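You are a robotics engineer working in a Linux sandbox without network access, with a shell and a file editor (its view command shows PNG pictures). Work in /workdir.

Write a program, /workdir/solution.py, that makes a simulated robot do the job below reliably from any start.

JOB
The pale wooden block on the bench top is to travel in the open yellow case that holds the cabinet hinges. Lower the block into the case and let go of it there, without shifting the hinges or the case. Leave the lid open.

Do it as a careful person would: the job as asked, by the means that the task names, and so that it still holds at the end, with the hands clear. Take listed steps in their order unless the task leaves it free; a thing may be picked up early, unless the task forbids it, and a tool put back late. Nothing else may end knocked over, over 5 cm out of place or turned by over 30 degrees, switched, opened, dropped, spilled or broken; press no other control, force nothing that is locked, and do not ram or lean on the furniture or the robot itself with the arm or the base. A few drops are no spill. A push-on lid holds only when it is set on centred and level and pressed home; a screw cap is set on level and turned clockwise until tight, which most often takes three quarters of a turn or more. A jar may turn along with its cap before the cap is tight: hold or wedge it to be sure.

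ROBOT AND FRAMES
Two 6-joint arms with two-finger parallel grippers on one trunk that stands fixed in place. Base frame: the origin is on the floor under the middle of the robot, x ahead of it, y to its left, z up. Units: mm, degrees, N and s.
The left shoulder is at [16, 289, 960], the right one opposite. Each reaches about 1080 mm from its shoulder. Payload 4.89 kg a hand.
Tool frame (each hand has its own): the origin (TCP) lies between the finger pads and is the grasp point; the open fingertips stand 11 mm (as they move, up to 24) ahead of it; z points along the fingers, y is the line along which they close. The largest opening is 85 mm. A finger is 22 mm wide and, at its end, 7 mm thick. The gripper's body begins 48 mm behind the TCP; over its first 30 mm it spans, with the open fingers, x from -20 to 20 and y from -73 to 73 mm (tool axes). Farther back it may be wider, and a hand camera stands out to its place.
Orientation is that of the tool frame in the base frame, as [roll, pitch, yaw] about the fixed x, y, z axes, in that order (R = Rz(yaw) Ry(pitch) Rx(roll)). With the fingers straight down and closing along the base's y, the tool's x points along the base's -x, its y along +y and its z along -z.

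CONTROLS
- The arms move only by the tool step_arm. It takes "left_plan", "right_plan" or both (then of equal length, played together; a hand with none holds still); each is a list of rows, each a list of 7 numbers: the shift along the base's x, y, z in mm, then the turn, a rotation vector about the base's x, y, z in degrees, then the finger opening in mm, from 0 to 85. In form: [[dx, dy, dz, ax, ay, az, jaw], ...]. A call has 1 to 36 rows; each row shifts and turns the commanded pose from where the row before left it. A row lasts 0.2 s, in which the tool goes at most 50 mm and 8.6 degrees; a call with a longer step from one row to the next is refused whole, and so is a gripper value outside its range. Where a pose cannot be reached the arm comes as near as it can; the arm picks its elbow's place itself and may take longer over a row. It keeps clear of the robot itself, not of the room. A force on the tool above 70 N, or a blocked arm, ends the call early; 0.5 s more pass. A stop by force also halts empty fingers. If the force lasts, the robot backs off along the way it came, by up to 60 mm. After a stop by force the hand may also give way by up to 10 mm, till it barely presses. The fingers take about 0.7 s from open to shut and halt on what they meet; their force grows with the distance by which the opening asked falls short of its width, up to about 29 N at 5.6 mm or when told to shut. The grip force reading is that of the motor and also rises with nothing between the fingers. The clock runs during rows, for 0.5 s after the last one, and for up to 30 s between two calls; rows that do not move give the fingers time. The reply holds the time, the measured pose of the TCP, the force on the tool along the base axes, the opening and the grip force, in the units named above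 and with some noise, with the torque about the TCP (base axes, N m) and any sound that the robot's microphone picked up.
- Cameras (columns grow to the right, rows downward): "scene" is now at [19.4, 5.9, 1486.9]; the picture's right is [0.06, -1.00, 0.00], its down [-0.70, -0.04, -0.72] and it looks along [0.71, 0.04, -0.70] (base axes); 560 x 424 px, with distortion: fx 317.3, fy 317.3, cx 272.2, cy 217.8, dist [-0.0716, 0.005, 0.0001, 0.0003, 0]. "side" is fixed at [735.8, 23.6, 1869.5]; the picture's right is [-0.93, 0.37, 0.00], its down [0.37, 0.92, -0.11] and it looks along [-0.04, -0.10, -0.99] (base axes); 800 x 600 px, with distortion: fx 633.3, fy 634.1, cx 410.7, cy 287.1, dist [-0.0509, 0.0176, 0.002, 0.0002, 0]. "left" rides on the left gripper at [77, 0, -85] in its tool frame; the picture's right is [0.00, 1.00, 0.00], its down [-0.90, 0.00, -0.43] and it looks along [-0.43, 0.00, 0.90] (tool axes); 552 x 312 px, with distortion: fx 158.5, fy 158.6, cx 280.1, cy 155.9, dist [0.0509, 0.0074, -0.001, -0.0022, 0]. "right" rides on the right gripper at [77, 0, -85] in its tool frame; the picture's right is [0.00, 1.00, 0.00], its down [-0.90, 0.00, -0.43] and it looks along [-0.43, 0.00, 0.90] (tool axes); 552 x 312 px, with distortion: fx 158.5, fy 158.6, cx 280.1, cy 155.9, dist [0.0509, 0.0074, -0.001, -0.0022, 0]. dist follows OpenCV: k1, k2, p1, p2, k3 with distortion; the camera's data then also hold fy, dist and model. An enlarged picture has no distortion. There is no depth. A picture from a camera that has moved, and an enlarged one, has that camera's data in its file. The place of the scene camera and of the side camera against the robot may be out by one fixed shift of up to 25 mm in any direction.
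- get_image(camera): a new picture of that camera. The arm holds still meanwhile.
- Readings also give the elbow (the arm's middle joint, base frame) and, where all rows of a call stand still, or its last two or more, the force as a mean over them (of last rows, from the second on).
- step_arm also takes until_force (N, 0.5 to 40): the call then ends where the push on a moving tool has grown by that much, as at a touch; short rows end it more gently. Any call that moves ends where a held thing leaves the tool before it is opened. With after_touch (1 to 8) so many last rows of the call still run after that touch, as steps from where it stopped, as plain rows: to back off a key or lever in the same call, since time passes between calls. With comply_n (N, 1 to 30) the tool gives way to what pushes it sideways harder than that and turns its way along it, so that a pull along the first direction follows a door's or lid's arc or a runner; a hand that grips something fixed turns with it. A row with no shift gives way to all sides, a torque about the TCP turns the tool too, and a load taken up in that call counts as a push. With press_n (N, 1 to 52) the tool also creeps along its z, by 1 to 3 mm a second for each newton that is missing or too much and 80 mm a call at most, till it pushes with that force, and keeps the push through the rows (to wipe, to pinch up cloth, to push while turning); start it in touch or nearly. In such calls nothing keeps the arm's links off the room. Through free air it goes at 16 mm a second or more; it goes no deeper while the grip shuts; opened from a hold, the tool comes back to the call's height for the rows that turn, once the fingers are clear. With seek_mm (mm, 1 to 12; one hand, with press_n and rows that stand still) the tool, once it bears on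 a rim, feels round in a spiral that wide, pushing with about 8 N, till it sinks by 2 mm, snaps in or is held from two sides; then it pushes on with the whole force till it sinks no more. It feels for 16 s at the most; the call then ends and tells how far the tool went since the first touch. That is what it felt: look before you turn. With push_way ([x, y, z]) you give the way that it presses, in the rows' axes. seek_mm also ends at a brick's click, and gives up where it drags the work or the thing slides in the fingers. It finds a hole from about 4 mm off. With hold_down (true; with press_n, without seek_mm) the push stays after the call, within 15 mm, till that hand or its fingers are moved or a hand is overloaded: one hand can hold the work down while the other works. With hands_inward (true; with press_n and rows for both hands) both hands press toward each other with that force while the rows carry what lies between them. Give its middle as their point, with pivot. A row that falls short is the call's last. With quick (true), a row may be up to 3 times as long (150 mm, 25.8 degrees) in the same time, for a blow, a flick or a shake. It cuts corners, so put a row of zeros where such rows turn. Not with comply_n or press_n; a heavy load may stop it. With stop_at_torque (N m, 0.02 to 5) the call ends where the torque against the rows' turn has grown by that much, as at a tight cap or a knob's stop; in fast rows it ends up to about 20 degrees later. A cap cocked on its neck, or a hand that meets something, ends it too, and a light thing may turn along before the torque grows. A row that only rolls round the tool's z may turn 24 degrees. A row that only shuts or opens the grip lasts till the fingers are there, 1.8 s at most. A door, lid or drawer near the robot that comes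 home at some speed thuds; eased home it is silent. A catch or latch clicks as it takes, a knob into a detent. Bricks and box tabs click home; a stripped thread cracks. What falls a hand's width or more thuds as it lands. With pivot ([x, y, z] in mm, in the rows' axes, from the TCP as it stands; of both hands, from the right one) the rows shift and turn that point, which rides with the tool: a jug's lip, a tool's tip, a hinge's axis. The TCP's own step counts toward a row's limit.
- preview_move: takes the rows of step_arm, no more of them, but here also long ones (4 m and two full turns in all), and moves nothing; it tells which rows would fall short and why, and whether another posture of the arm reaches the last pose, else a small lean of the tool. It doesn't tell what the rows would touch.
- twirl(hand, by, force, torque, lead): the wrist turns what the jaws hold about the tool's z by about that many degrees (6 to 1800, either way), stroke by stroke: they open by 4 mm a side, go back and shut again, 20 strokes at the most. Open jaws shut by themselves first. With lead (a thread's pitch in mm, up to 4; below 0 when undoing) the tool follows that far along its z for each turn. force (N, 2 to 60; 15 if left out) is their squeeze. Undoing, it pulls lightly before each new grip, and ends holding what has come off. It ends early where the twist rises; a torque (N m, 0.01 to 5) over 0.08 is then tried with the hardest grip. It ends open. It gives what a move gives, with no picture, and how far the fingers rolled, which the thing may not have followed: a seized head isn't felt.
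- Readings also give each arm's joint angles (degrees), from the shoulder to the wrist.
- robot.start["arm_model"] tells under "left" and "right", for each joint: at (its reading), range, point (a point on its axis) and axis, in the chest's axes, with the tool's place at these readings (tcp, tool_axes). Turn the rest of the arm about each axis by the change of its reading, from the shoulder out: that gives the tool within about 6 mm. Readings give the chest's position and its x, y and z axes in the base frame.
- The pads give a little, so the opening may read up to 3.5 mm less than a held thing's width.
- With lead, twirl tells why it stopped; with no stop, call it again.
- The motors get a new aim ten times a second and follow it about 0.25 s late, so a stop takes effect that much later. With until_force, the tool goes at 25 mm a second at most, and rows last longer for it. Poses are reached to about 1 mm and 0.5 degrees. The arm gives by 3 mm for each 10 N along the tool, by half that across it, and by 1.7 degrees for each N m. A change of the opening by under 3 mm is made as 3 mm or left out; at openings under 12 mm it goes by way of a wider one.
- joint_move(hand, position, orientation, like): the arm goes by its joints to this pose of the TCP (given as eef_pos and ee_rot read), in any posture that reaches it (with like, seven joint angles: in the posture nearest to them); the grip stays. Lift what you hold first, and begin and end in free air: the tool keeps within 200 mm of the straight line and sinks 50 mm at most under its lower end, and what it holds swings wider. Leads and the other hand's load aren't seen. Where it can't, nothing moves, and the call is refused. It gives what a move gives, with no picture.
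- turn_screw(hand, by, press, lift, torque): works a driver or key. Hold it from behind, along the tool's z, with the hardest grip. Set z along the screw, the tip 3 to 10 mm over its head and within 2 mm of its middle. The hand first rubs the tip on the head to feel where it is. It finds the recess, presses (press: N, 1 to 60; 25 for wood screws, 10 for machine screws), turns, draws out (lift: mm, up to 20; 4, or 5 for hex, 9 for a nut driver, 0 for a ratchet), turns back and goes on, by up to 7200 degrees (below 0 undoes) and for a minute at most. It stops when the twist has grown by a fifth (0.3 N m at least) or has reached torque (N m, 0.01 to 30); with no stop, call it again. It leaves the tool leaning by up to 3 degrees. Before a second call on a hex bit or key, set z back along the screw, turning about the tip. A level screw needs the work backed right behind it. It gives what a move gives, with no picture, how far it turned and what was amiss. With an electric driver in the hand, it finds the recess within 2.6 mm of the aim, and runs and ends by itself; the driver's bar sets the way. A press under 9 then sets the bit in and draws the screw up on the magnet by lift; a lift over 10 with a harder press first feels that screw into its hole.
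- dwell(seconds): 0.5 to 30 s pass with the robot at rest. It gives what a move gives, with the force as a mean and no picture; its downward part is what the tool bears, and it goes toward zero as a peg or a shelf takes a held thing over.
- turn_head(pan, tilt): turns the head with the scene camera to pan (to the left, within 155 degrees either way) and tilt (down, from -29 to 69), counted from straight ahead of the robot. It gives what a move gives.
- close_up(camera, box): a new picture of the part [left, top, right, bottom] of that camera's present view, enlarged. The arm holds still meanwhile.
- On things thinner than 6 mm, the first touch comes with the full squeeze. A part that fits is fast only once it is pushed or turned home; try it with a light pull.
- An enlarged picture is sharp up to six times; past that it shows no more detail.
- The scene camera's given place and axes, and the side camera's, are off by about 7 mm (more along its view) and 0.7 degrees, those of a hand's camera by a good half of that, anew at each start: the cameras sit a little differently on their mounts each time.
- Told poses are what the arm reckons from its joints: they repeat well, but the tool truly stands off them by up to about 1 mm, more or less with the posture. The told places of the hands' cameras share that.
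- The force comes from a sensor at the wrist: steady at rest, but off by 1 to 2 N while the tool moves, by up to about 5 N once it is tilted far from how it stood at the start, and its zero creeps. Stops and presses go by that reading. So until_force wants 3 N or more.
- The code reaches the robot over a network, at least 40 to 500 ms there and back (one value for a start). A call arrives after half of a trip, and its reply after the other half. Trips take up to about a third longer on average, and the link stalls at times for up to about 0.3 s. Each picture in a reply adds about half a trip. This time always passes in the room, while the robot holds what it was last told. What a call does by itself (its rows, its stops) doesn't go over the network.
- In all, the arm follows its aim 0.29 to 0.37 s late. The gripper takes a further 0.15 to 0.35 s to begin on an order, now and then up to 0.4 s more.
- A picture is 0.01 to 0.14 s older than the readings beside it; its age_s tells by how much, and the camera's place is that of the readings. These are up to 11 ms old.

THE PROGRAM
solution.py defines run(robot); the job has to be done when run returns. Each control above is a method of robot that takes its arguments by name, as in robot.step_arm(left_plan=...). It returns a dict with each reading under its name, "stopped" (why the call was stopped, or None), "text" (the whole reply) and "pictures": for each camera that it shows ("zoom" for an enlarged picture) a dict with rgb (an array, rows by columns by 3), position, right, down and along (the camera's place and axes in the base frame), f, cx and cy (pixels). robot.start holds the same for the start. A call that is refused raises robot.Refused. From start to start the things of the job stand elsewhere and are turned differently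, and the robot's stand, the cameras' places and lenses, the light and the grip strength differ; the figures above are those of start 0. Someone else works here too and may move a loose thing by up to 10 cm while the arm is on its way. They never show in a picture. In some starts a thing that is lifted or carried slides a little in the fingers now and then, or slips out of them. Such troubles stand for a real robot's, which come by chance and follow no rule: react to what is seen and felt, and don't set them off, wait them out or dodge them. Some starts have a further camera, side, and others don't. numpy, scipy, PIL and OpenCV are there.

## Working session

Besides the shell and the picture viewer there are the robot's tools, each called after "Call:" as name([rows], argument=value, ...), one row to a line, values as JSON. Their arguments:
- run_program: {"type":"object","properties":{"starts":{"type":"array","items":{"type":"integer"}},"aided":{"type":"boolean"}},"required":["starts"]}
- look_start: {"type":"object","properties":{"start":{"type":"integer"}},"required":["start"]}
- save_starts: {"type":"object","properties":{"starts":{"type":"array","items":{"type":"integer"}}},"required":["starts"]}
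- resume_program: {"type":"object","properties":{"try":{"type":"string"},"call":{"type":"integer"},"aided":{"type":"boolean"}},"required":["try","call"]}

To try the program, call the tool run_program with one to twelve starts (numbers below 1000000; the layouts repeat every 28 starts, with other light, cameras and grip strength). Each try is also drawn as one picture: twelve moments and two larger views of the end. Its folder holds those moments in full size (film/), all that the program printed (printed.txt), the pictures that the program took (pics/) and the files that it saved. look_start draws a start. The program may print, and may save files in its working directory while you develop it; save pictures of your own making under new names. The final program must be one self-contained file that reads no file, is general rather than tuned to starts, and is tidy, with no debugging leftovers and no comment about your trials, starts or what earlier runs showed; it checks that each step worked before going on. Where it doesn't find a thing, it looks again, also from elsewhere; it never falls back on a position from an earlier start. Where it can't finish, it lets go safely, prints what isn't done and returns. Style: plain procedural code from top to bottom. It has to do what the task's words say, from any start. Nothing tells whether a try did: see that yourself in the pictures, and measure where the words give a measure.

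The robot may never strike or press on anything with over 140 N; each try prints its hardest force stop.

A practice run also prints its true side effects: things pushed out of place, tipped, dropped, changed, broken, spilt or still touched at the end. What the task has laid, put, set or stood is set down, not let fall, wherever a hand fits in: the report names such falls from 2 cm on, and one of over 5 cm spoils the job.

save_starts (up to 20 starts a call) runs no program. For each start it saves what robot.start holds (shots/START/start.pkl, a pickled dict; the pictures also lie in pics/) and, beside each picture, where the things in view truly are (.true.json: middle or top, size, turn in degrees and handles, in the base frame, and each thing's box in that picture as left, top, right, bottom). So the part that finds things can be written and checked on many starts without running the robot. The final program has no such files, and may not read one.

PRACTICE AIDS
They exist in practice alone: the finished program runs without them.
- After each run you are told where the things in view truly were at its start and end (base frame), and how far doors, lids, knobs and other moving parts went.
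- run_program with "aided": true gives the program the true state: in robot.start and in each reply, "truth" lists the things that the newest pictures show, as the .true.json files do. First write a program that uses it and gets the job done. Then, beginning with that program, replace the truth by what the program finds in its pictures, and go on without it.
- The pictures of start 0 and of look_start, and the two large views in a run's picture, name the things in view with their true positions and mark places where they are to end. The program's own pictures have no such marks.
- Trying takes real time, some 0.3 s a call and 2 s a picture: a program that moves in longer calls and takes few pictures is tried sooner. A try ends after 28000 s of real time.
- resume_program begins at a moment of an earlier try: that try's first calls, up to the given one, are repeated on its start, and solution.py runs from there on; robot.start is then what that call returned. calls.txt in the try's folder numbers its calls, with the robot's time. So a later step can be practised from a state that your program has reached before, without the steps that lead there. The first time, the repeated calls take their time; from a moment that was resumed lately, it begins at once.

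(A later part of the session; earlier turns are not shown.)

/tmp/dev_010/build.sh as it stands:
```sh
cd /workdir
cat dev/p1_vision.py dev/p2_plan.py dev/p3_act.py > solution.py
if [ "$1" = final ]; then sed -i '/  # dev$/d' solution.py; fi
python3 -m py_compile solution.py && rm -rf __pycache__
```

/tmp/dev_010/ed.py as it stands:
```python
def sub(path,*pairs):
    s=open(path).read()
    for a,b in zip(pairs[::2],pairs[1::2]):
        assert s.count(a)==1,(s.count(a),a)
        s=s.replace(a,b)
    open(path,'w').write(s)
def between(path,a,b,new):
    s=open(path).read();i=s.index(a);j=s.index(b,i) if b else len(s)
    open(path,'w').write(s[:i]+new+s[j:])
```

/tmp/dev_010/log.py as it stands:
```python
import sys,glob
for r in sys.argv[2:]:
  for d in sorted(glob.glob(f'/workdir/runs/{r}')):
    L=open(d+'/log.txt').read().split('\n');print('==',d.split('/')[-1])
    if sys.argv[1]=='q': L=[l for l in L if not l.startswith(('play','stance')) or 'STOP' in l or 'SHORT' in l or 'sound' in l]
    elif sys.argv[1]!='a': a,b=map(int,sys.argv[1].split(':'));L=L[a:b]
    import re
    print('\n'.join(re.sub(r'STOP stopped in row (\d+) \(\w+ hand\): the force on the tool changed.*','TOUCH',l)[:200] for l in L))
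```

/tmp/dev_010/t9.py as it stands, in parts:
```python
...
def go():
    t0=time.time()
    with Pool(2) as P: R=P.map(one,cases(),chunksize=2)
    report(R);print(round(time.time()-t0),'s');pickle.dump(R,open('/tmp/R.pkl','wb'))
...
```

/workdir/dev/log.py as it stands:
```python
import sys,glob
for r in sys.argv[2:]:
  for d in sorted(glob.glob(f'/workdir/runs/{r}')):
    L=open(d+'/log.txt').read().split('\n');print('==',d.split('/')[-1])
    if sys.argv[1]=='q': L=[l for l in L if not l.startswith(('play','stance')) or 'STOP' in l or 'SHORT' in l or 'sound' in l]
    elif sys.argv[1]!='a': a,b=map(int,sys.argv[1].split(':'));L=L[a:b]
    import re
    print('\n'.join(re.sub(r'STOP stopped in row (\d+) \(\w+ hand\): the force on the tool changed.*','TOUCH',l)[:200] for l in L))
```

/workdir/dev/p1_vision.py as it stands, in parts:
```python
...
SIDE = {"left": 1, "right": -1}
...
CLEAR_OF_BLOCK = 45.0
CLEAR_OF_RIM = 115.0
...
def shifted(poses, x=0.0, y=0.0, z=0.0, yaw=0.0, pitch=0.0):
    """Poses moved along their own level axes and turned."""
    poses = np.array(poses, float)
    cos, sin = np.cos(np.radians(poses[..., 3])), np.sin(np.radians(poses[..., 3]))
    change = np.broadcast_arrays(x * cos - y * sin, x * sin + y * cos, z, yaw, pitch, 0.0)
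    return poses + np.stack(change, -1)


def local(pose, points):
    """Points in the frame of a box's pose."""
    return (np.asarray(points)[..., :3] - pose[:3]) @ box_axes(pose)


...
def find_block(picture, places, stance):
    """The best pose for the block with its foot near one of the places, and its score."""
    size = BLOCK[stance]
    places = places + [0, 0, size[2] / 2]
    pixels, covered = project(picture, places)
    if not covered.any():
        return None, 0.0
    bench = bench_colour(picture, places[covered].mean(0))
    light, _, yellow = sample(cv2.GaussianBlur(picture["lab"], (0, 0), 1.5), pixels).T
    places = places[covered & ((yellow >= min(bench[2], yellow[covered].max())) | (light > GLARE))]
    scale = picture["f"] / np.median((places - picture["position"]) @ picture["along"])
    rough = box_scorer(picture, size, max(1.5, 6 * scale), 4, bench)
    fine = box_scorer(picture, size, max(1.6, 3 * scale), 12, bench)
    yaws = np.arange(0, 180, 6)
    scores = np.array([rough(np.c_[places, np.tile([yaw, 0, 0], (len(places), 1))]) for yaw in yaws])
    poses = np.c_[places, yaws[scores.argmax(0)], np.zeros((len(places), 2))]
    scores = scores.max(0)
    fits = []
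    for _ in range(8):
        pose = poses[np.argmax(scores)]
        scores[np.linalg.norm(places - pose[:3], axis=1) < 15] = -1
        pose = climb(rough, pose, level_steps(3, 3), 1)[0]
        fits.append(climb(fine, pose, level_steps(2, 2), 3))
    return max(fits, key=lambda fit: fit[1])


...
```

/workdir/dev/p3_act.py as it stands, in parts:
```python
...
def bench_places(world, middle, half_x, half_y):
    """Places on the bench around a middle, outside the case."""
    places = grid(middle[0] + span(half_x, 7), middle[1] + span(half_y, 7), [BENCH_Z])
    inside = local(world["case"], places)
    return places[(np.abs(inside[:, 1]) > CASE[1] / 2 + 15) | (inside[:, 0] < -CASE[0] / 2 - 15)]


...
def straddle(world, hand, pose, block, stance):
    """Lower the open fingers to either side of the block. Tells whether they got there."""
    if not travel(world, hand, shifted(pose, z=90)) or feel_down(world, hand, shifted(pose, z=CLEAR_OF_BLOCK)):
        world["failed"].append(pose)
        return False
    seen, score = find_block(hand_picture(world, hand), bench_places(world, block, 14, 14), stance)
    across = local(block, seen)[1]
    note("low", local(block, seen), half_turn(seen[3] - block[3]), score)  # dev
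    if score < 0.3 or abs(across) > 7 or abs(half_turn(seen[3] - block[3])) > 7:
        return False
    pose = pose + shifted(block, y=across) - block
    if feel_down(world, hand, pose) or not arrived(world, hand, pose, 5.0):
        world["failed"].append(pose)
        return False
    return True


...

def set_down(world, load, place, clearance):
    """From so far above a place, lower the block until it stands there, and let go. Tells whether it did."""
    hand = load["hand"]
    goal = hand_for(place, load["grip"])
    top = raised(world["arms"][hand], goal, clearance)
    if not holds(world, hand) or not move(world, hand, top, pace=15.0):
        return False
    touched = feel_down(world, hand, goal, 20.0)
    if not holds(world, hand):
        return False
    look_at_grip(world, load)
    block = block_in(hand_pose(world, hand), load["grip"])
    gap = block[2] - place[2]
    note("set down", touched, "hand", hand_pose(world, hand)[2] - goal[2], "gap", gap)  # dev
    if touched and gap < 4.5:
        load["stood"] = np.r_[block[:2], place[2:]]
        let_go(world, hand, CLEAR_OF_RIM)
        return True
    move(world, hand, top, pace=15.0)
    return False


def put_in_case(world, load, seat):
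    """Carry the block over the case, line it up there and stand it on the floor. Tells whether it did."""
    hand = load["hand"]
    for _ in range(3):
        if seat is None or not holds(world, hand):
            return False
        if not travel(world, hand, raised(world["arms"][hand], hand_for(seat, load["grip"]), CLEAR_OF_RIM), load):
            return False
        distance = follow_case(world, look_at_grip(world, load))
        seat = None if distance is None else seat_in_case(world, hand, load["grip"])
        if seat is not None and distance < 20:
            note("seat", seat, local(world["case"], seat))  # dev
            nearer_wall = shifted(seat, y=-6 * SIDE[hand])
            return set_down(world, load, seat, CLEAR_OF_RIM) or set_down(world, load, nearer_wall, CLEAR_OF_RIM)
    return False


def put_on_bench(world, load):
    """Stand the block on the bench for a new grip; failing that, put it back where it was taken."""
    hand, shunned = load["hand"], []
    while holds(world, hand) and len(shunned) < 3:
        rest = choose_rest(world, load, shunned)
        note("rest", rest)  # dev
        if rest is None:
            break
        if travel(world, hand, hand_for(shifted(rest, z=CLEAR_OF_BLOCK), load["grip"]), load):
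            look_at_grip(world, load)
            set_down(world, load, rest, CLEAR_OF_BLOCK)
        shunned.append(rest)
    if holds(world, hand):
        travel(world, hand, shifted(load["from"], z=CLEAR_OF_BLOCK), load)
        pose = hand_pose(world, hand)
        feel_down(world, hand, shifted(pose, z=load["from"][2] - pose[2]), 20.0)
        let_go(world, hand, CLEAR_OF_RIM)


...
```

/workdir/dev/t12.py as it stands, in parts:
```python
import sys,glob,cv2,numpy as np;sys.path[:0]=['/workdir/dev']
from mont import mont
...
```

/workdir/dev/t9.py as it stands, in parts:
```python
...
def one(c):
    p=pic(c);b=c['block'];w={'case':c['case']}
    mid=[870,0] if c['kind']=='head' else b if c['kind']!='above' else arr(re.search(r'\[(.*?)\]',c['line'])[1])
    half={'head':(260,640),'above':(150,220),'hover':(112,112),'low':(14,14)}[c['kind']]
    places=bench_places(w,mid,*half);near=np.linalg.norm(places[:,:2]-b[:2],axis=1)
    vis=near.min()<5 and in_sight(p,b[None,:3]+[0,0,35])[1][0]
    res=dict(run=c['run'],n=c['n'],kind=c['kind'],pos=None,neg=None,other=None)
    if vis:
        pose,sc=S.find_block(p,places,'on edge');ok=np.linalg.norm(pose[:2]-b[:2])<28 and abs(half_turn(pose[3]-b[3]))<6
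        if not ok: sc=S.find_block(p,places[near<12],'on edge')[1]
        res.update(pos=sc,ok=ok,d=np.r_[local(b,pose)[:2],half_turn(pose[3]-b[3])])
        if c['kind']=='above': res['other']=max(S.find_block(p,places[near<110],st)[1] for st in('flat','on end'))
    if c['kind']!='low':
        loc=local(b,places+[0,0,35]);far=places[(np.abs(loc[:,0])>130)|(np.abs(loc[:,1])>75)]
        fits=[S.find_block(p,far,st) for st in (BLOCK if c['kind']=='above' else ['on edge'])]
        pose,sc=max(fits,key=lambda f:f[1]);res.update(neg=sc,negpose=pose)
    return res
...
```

Call:
run_program(starts=[56,60,68,75])

```text
start 56: the program ran to its end; ended at 254 s after 106 calls; force stops 0; side effects: none; picture: runs/012_start56/film.png
truly, at the start (base frame, mm): cleat block middle [765.0, 166.0, 915.0], turned 68.0 degrees; hinge case top [910.0, -175.0, 885.0], turned -90.0 degrees; hinge case right latch middle [754.0, -288.0, 930.0], turned to 60.0 degrees (shut 0.0, open 60.0)
truly, at the end (base frame, mm): cleat block middle [862.0, -140.0, 920.0], turned -90.0 degrees; hinge case top [910.0, -175.0, 885.0], turned -90.0 degrees; vise handle middle [595.0, 450.0, 942.0], turned to 0.0 degrees (shut 0.0, open 2700.0)
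truly, parts that move: hinge case right latch turns from 0 (shut) to 60 (open) degrees: 60 at the start, 60 to 60 on the way, 60 at the end; vise handle turns from 0 (shut) to 2700 (open) degrees: 0 at the start, 0 to 0 on the way, 0 at the end; hinge case left latch turns from 0 (shut) to 60 (open) degrees: 60 at the start, 60 to 60 on the way, 60 at the end; hinge case lid turns from 0 (shut) to 100 (open) degrees: 100 at the start, 100 to 100 on the way, 100 at the end; palm sander switch turns from -24 (shut) to 24 (open) degrees: -24 at the start, -24 to -24 on the way, -24 at the end; sander pad turns from 0 (shut) to 360 (open) degrees: 0 at the start, 0 to 0 on the way, 0 at the end; vise jaw slides from 0 (shut) to 45 (open) mm: 0 at the start, 0 to 0 on the way, 0 at the end
Done: the block is in the case, beside the hinges.

start 60: the program ran to its end; ended at 208 s after 97 calls; force stops 0; side effects: none; picture: runs/012_start60/film.png
truly, at the start (base frame, mm): cleat block middle [736.0, 294.0, 915.0], turned -56.0 degrees; hinge case top [860.0, -11.0, 885.0], turned -90.0 degrees; vise handle middle [545.0, 550.0, 942.0], turned to 0.0 degrees (shut 0.0, open 2700.0); hinge case left latch middle [704.0, 102.0, 930.0], turned to 60.0 degrees (shut 0.0, open 60.0); vise jaw middle [678.0, 550.0, 953.0], slid to 0.0 (shut 0.0, open 45.0); hinge case right latch middle [704.0, -124.0, 930.0], turned to 60.0 degrees (shut 0.0, open 60.0)
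truly, at the end (base frame, mm): cleat block middle [801.0, 31.0, 920.0], turned -90.0 degrees; hinge case top [860.0, -11.0, 885.0], turned -90.0 degrees; vise handle middle [545.0, 550.0, 942.0], turned to 0.0 degrees (shut 0.0, open 2700.0); vise jaw middle [678.0, 550.0, 953.0], slid to 0.0 (shut 0.0, open 45.0)
truly, parts that move: vise handle turns from 0 (shut) to 2700 (open) degrees: 0 at the start, 0 to 0 on the way, 0 at the end; hinge case left latch turns from 0 (shut) to 60 (open) degrees: 60 at the start, 60 to 60 on the way, 60 at the end; vise jaw slides from 0 (shut) to 45 (open) mm: 0 at the start, 0 to 0 on the way, 0 at the end; hinge case right latch turns from 0 (shut) to 60 (open) degrees: 60 at the start, 60 to 60 on the way, 60 at the end; hinge case lid turns from 0 (shut) to 100 (open) degrees: 100 at the start, 100 to 100 on the way, 100 at the end; sander pad turns from 0 (shut) to 360 (open) degrees: 0 at the start, 0 to 0 on the way, 0 at the end; palm sander switch turns from -24 (shut) to 24 (open) degrees: -24 at the start, -24 to -24 on the way, -24 at the end
Done: the block is in the case, beside the hinges.

start 68: the program ran to its end; ended at 281 s after 111 calls; force stops 0; side effects: none; picture: runs/012_start68/film.png
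truly, at the start (base frame, mm): cleat block middle [836.0, 282.0, 915.0], turned 131.0 degrees; hinge case top [837.0, -200.0, 885.0], turned -90.0 degrees; hinge case right latch middle [681.0, -313.0, 930.0], turned to 60.0 degrees (shut 0.0, open 60.0); vise handle middle [595.0, 500.0, 942.0], turned to 0.0 degrees (shut 0.0, open 2700.0); hinge case left latch middle [681.0, -87.0, 930.0], turned to 60.0 degrees (shut 0.0, open 60.0); vise jaw middle [728.0, 500.0, 953.0], slid to 0.0 (shut 0.0, open 45.0)
truly, at the end (base frame, mm): cleat block middle [788.0, -171.0, 920.0], turned 90.0 degrees; hinge case top [837.0, -200.0, 885.0], turned -90.0 degrees; vise handle middle [595.0, 500.0, 942.0], turned to 0.0 degrees (shut 0.0, open 2700.0)
truly, parts that move: hinge case right latch turns from 0 (shut) to 60 (open) degrees: 60 at the start, 60 to 60 on the way, 60 at the end; vise handle turns from 0 (shut) to 2700 (open) degrees: 0 at the start, 0 to 0 on the way, 0 at the end; hinge case left latch turns from 0 (shut) to 60 (open) degrees: 60 at the start, 60 to 60 on the way, 60 at the end; vise jaw slides from 0 (shut) to 45 (open) mm: 0 at the start, 0 to 0 on the way, 0 at the end; hinge case lid turns from 0 (shut) to 100 (open) degrees: 100 at the start, 100 to 100 on the way, 100 at the end; palm sander switch turns from -24 (shut) to 24 (open) degrees: -24 at the start, -24 to -24 on the way, -24 at the end; sander pad turns from 0 (shut) to 360 (open) degrees: 0 at the start, 0 to 0 on the way, 0 at the end
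Done: the block is in the case, beside the hinges.

start 75: the program ran to its end; ended at 110 s after 52 calls; force stops 0; side effects: none; picture: runs/012_start75/film.png
truly, at the start (base frame, mm): cleat block middle [723.0, 306.0, 915.0], turned -37.0 degrees; hinge case top [802.0, -250.0, 885.0], turned -90.0 degrees; hinge case left latch middle [646.0, -137.0, 930.0], turned to 60.0 degrees (shut 0.0, open 60.0); hinge case right latch middle [646.0, -363.0, 930.0], turned to 60.0 degrees (shut 0.0, open 60.0); vise handle middle [595.0, 450.0, 942.0], turned to 0.0 degrees (shut 0.0, open 2700.0)
truly, at the end (base frame, mm): cleat block middle [752.0, -219.0, 920.0], turned 90.0 degrees; hinge case top [802.0, -250.0, 885.0], turned -90.0 degrees; vise handle middle [595.0, 450.0, 942.0], turned to 0.0 degrees (shut 0.0, open 2700.0); hinge case right latch middle [646.0, -363.0, 930.0], turned to 60.0 degrees (shut 0.0, open 60.0)
truly, parts that move: hinge case left latch turns from 0 (shut) to 60 (open) degrees: 60 at the start, 60 to 60 on the way, 60 at the end; hinge case right latch turns from 0 (shut) to 60 (open) degrees: 60 at the start, 60 to 60 on the way, 60 at the end; vise handle turns from 0 (shut) to 2700 (open) degrees: 0 at the start, 0 to 0 on the way, 0 at the end; hinge case lid turns from 0 (shut) to 100 (open) degrees: 100 at the start, 100 to 100 on the way, 100 at the end; palm sander switch turns from -24 (shut) to 24 (open) degrees: -24 at the start, -24 to -24 on the way, -24 at the end; sander pad turns from 0 (shut) to 360 (open) degrees: 0 at the start, 0 to 0 on the way, 0 at the end; vise jaw slides from 0 (shut) to 45 (open) mm: 0 at the start, 0 to 0 on the way, 0 at the end
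Done: the block is in the case, beside the hinges.
```

```bash
cd /workdir && python3 dev/log.py q 012_start56 012_start68 012_start60 | grep -vE '^(play.*TOUCH|head|low|case held|seat|final)' | cut -c1-110
```

```text
== 012_start56
case [ 914. -174.] [ 915.5 -171.2 922.5 -0.2 0. 0. ] 0.81 hinges 3076 [-20.]
above [755. 164.5] [771. 162. 915. 68. 0. 0.] on edge 0.66
grasp left [771. 162. 941. 248. 40. 0.] 0.00
hover [771. 168.5 915. 68.5 0. 0. ] 0.67
closed [-1.9 -5.1 7.5] [-1.9 33.5 40. ] 0.49
INJECT drop
case [ 914. -174.] [ 909.5 -173.5 922.5 -0.2 0. 0. ] 0.84 hinges 3223 [-18.]
above [771.1 168.7] [856.6 123.2 899. 70. 0. 0. ] flat 0.70
grasp left [856.6 123.2 909. 70. 45. -6. ] 107.80
hover [855.6 119.2 899. 69.5 0. 0. ] 0.67
closed [ 1.9 2.6 -1. ] [ 1.9 9. 45. ] 0.53
rest [849.5 166.5 960. 165. 0. 0. ]
grip [ 6.8 -1.5 6.5] [ 16.8 4.6 -45. ] 0.35
grip [ 0. 0.4 -1. ] [ 16.8 3.6 -45. ] 0.37
set down True hand 2.17 gap 3.32
above [833.5 171. ] [848. 166.5 960. 75. 0. 0. ] on end 0.72
grasp left [854.7 191.6 960. 255. 50. 0. ] 0.00
hover [846.5 170.5 960. 74.5 0. 0. ] 0.75
closed [-0.4 -0.8 -1.5] [-26.4 -1.5 50. ] 0.32
rest [829.5 126.5 915. 60. 0. 0. ]
grip [3.8 1.5 4. ] [ 3.8 30.4 -40. ] 0.24
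grip [-1.5 0.2 -4. ] [ 2.2 26.4 -40. ] 0.33
set down True hand 0.73 gap 4.73
rest [889.5 86.5 915. 180. 0. 0. ]
grip [ 2.2 -2.1 2.5] [ 4.5 28.9 -40. ] 0.19
grip [-0.8 -1.6 5.5] [ 1.5 31.9 -40. ] 0.43
set down True hand 10.23 gap 4.74
rest [869.5 186.5 915. 240. 0. 0. ]
grip [ 3.4 0. 16. ] [ 4.9 47.9 -40. ] 0.22
grip [-4.5 -0.2 -4. ] [ 0.4 43.9 -40. ] 0.49
set down True hand 0.02 gap 4.03
above [866.9 182.3] [870.4 181.8 915. 60.5 0. 0. ] on edge 0.69
grasp left [870.4 181.8 941. 60.5 40. 0. ] 0.00
hover [866.9 177.8 915. 60. 0. 0. ] 0.67
closed [-2.2 1.8 5. ] [-2.2 31. 40. ] 0.47
grip [-3.4 -2. 15. ] [-5.6 41. 40. ] 0.47
grip [ 4.5 -0.2 -0.5] [-1.1 40.5 40. ] 0.43
set down True hand 0.20 gap 0.71
check [-0.5 -1.5 0. ] 0.38 0.32

== 012_start68
case [ 827. -176.] [ 839.5 -198.8 922.5 0.1 0. 0. ] 0.85 hinges 3128 [-20.]
above [933. 48.] [838. 280. 915. 131.5 0. 0. ] on edge 0.76
grasp left [838. 280. 941. 311.5 30. 0. ] 0.00
hover [836.5 283. 915. 131.5 0. 0. ] 0.86
closed [ 0. -1.2 3.5] [ 0. 29.5 30. ] 0.49
INJECT drop
case [ 827. -176.] [ 838.2 -199.2 922.5 0. 0. 0. ] 0.86 hinges 3244 [-18.]
above [836.2 283.1] [909.2 345.6 899. 129.5 0. 0. ] flat 0.76
grasp left [909.2 345.6 909. 302.5 45. 0. ] 140.56
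hover [906.2 345.6 899. 131.5 0. 0. ] 0.64
above [909.2 345.6] [911.7 343.6 899. 129.5 0. 0. ] flat 0.79
grasp left [911.7 343.6 909. 309.5 45. 0. ] 70.67
hover [909.2 345.6 899. 129.5 0. 0. ] 0.68
above [911.7 343.6] [911.2 343.1 899. 129.5 0. 0. ] flat 0.77
grasp left [911.2 343.1 909. 309.5 45. 6. ] 70.79
hover [910.7 344.1 899. 130. 0. 0. ] 0.67
closed [ 1.5 -0.2 5. ] [ 1.5 15. 45. ] 0.48
rest [858.2 280.8 960. 120. 0. 0. ]
grip [4.9 0.2 4. ] [ 14.9 2.5 -45. ] 0.30
grip [-0.8 0.3 -1. ] [ 14.1 1.5 -45. ] 0.28
set down True hand 0.80 gap 1.82
above [851.1 293.5] [858.1 278. 960. 31.5 0. 0. ] on end 0.69
grasp left [835.9 264.4 960. 31.5 50. 0. ] 0.00
hover [857.1 279.5 960. 30.5 0. 0. ] 0.81
closed [ 0.4 1.3 -5.5] [-25.6 -5.5 50. ] 0.33
rest [758.2 120.8 915. 60. 0. 0. ]
grip [-6.4 -4.5 -1. ] [ -6.4 24.6 -40. ] 0.17
grip [ 0.4 -0.8 6.5] [ 0.4 32.1 -40. ] 0.31
set down True hand 9.08 gap 2.58
above [758.4 121.1] [759.4 118.1 915. 60. 0. 0. ] on edge 0.73
grasp left [759.4 118.1 941. 240. 30. 0. ] 0.00
hover [760.4 121.6 915. 60. 0. 0. ] 0.84
closed [ 0. -1.6 1. ] [ 0. 27. 30.] 0.44
grip [-0.4 -0.2 0.5] [-0.4 26.5 30. ] 0.44
grip [ 0.4 0.3 -0.5] [ 0. 26. 30.] 0.41
set down True hand -0.60 gap -0.10
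check [-0.5 0. 0. ] 0.45 0.18

== 012_start60
case [856. -3.] [867.2 -11. 922.5 -0.1 0. 0. ] 0.76 hinges 3017 [-22.]
above [734. 294.] [736. 290. 915. 123.5 0. 0. ] on edge 0.75
grasp left [736. 290. 941. 123.5 15. 0. ] 0.00
hover [733.5 292.5 915. 124. 0. 0. ] 0.81
closed [ 0.8 -2.1 4. ] [ 0.8 30. 15. ] 0.47
INJECT drop
case [856. -3.] [863.8 -9.2 922.5 0. 0. 0. ] 0.81 hinges 3203 [-20.]
above [733.3 292.9] [811.3 342.9 899. 119.5 0. 0. ] flat 0.71
grasp left [811.3 342.9 909. 119.5 45. 0. ] 174.51
hover [811.3 342.4 899. 120.5 0. 0. ] 0.67
closed [-0.8 -0.3 1.5] [-0.8 11.5 45. ] 0.45
rest [783.8 270.8 960. 75. 0. 0. ]
grip [ 6.8 0.3 12.5] [ 16.8 13.2 -45. ] 0.28
grip [ 0.4 0. -0.5] [ 17.1 12.8 -45. ] 0.33
set down True hand -3.75 gap -3.34
above [788.1 286.4] [786.1 278.4 960. 166. 0. 0. ] on end 0.63
grasp left [760.9 284.7 960. 346. 50. 0. ] 0.00
hover [785.1 280.4 960. 166. 0. 0. ] 0.72
closed [ 0. -2. -1.5] [-26. -1.5 50. ] 0.33
rest [783.8 290.8 915. 45. 0. 0. ]
grip [-13.5 4.2 12. ] [-13.5 38. -40. ] 0.12
grip [-26.2 1.5 9. ] [-26.2 35. -40. ] 0.19
set down True hand 16.20 gap 16.20
rest [843.8 250.8 915. 165. 0. 0. ]
grip [-6. -6.2 -6.5] [ -6. 19.5 -40. ] 0.15
grip [15.4 1.4 6. ] [ 15.4 32. -40. ] 0.38
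set down True hand 7.20 gap 1.31
above [843.2 250.7] [860.7 246.2 915. 164. 0. 0. ] on edge 0.71
grasp left [860.7 246.2 941. 164. 10. 0. ] 0.00
hover [861.2 245.7 915. 164.5 0. 0. ] 0.83
closed [-1.1 0.3 -0.5] [-1.1 25.5 10. ] 0.42
grip [-0.4 -1.8 0.5] [-1.5 26.5 10. ] 0.43
grip [-0.4 0.2 1.5] [-1.9 28. 10. ] 0.51
set down True hand -0.80 gap -2.31
check [-0.5 0.5 0. ] 0.52 0.23
```

View /workdir/runs/012_start56/film.png

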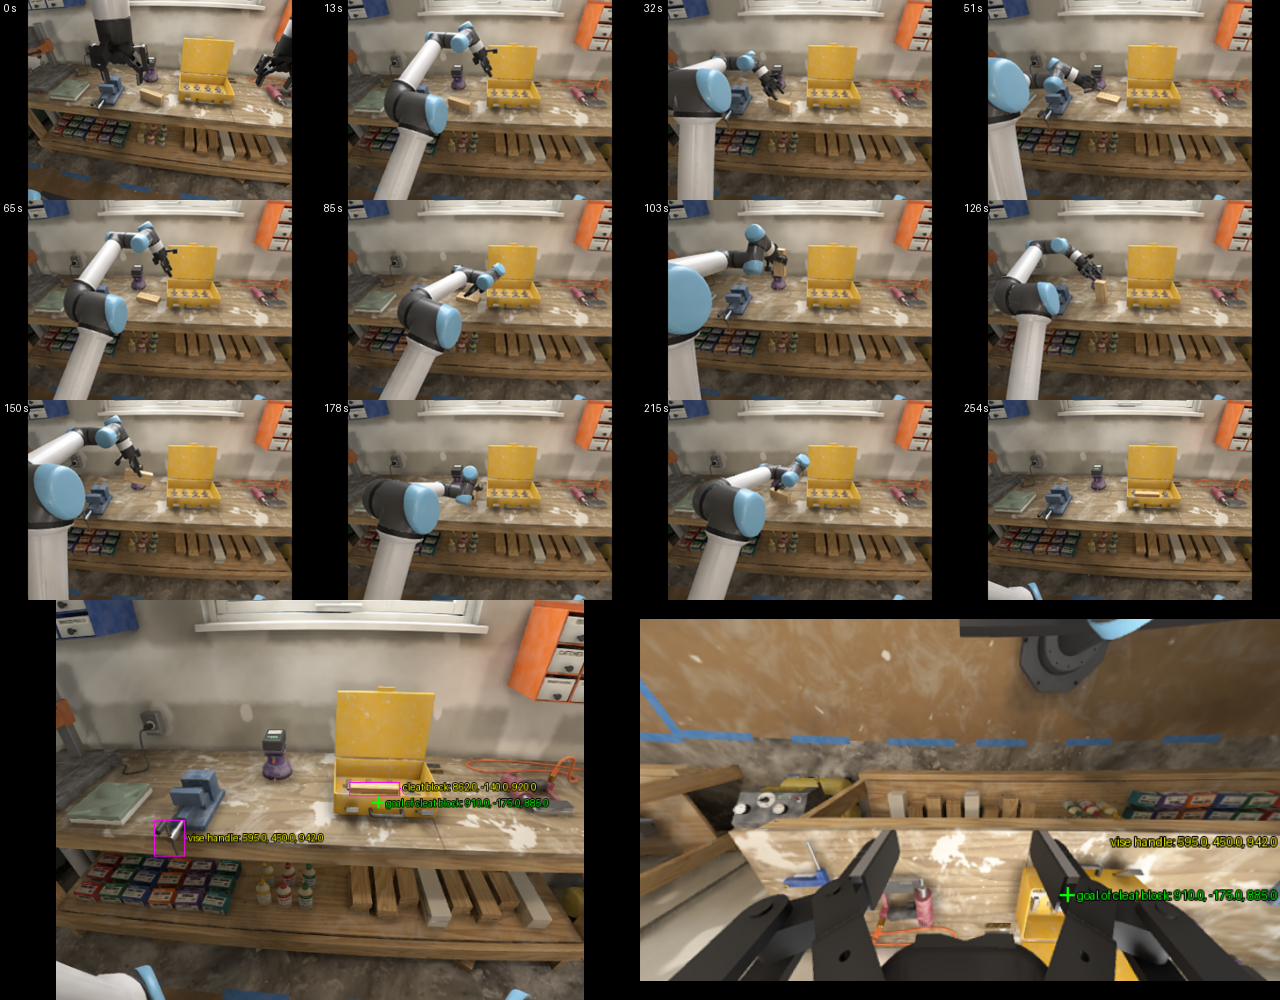

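```bash
cd /workdir && python3 dev/log.py a 012_start68 | grep -v stance | sed -n '24,62p' | cut -c1-150
```

```text
INJECT drop
play l [ 836.1 283. 1031.1 -48.3 29.8 37.9] 75.6 [ 0.9 -0.6 -2.3] 49.80
play l [ 836.2 283.1 1031. -48.3 29.8 37.9] 0. [ 0.8 -0.6 -2.1] 51.90
play l [ 398.7 539.3 1260.9 -179.9 0.2 0.5] 0. [-0.1 -0.1 0.3] 58.40
play l [ 781.6 -35.7 1110. -90.4 29.9 0. ] 85. [-0.4 0.8 0.1] 66.20
case [ 827. -176.] [ 838.2 -199.2 922.5 0. 0. 0. ] 0.86 hinges 3244 [-18.]
head error [ 11. -23. -13.]
play l [ 822.7 288. 1190.5 -179.9 -4.5 0. ] 85. [0.3 0. 0.6] 72.60
above [836.2 283.1] [909.2 345.6 899. 129.5 0. 0. ] flat 0.76
grasp left [909.2 345.6 909. 302.5 45. 0. ] 140.56
play l [ 909.6 345.3 1017.6 -57.5 45.1 -0.1] 85. [ 0.1 -0.2 -1.5] 79.90
hover [906.2 345.6 899. 131.5 0. 0. ] 0.64
final grasp left [906.2 345.6 909. 304.5 45. 18. ] 94.76
play l [906.2 345.4 999.2 -55.2 45.3 18.2] 85. [-0.3 -0.5 -1.1] 83.90
play l [906.4 345.4 953.9 -55.9 44.6 18. ] 85. [ 0.6 0. -2. ] 88.20
low [ 1.5 -0.6 0. ] 0.00 0.85
play l [905.9 345.9 910.5 -55.3 44.9 17.6] 85. [ 0.4 -1.1 0.8] 92.70
play l [906.3 346.4 912.5 -55.3 45.1 17.6] 77.7 [ 0.9 -0.5 5.2] 95.20
play l [906.2 346.3 913.1 -54.9 45.4 17.1] 85. [ 0.7 -0.4 -1.3] 97.80
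play l [ 906.3 346.1 1024.4 -55.4 45.2 17.8] 85. [ 0.2 -0.4 -1.6] 100.50
play l [ 830.6 353.9 1190.5 179.9 -12.5 -0.1] 85. [ 0.4 0.5 -0.9] 107.40
above [909.2 345.6] [911.7 343.6 899. 129.5 0. 0. ] flat 0.79
grasp left [911.7 343.6 909. 309.5 45. 0. ] 70.67
play l [ 910.6 343.6 1018.3 -50.4 45.1 -0.2] 85. [-0.7 -0.3 -1.7] 114.80
hover [909.2 345.6 899. 129.5 0. 0. ] 0.68
final grasp left [909.2 345.6 909. 309.5 45. 0. ] 70.67
play l [909.4 346.2 999.4 -50.4 45.1 0.4] 85. [-0.3 -0.4 -1.7] 116.90
play l [909.3 345.6 953.8 -50.4 44.7 -0.1] 85. [-0.2 -0.4 -1.5] 121.10
low [ 1.1 -0.3 0. ] 0.50 0.60
play l [909.3 344.8 917.7 -50.1 44.6 0.3] 85. [-0.6 -1.4 -1.1] 125.30 TOUCH
play l [909.1 344.9 918.3 -50.2 44.8 0.1] 85. [ 0.1 -0.4 -0.2] 126.60 TOUCH
play l [ 909.6 346.1 1033.6 -50.5 45.2 -0.1] 85. [ 0.1 -0.1 -1.9] 129.30
play l [ 831.2 352.3 1190.2 179.9 -12.7 0.1] 85. [1. 0.4 0.4] 135.60
above [911.7 343.6] [911.2 343.1 899. 129.5 0. 0. ] flat 0.77
grasp left [911.2 343.1 909. 309.5 45. 6. ] 70.79
play l [ 911.2 341.8 1019.1 -50.6 45.1 6. ] 85. [ 0.7 0. -2.2] 143.20
hover [910.7 344.1 899. 130. 0. 0. ] 0.67
final grasp left [910.7 344.1 909. 310. 45. 6. ] 70.79
play l [910.9 344.5 998.9 -50.1 45.1 6.1] 85. [-0.2 -0.1 -1.5] 145.40
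```

```bash
cd /workdir && cat > /tmp/e.py <<'E'
import sys;sys.path[:0]=['/workdir/dev']
from ed import *
P1='/workdir/dev/p1_vision.py';P3='/workdir/dev/p3_act.py'
sub(P1,'        return None, 0.0\n','        return np.zeros(6), 0.0\n')
sub(P3,'''def set_down(world, load, place, clearance):
    """From so far above a place, lower the block until it stands there, and let go. Tells whether it did."""''',
'''def set_down(world, load, place, clearance, leeway):
    """From so far above a place, lower the block until it touches. Tells whether it let go of it there.

    It doesn't if the touch comes higher up than the leeway allows: the block is then on top of something.
    """''','touched and gap < 4.5','touched and gap < leeway',
'''            nearer_wall = shifted(seat, y=-6 * SIDE[hand])
            return set_down(world, load, seat, CLEAR_OF_RIM) or set_down(world, load, nearer_wall, CLEAR_OF_RIM)
''','''            places = (shifted(seat, y=-toward_wall * SIDE[hand]) for toward_wall in (0, 6))
            return any(set_down(world, load, place, CLEAR_OF_RIM, 4.5) for place in places)
''','set_down(world, load, rest, CLEAR_OF_BLOCK)','set_down(world, load, rest, CLEAR_OF_BLOCK, 17.0)',
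'''bench_places(world, block, 14, 14), stance)
    across = local(block, seen)[1]
''','''bench_places(world, block, 70, 70), stance)
    along, across, _ = local(block, seen)
''','if score < 0.3 or abs(across) > 7 or','if score < 0.35 or abs(along) > 15 or abs(across) > 7 or')
sub('/workdir/dev/t9.py',"'low':(14,14)","'low':(70,70)","if c['kind']!='low':","if True:","far=places[(np.abs(loc[:,0])>130)|(np.abs(loc[:,1])>75)]","far=places[(np.abs(loc[:,0])>130)|(np.abs(loc[:,1])>75)] if c['kind']!='low' else places[(np.abs(loc[:,0])>45)|(np.abs(loc[:,1])>30)]")
E
python3 /tmp/e.py && sh dev/build.sh && cd dev && OMP_NUM_THREADS=1 OPENBLAS_NUM_THREADS=1 python3 t9.py
```

```text
head 29 miss 2 pos 0.33(50:6!) 0.4(43:7!) 0.4(75:6) 0.45(68:6) 0.5(34:6) med 0.69 | neg 0.57(56:7) 0.52(40:7) 0.51(28:7) 0.5(68:7) 0.47(33:6) med 0.27 | rms [7.05 7.77 1.27]
above 29 miss 0 pos 0.49(38:13) 0.57(43:18) 0.61(35:13) 0.61(44:13) 0.63(46:13) med 0.71 | neg 0.36(28:13) 0.33(51:13) 0.33(32:18) 0.32(52:13) 0.32(50:13) med 0.27 | rms [3.38 3.72 0.66]
hover 29 miss 0 pos 0.64(31:16) 0.67(49:15) 0.67(56:16) 0.69(50:18) 0.69(52:15) med 0.79 | neg 0.42(75:15) 0.33(60:15) 0.33(42:14) 0.31(29:15) 0.29(46:16) med 0.22 | rms [2.8  2.69 0.44]
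low 27 miss 0 pos 0.55(34:20) 0.56(41:20) 0.56(44:20) 0.57(31:20) 0.57(56:20) med 0.66 | neg 0.82(55:22) 0.39(38:20) 0.37(51:24) 0.37(41:20) 0.35(43:24) med 0.3 | rms [2.76 2.73 0.48]
stance margin [0.11, 0.27, 0.28, 0.29, 0.31, 0.32]
53 s
```

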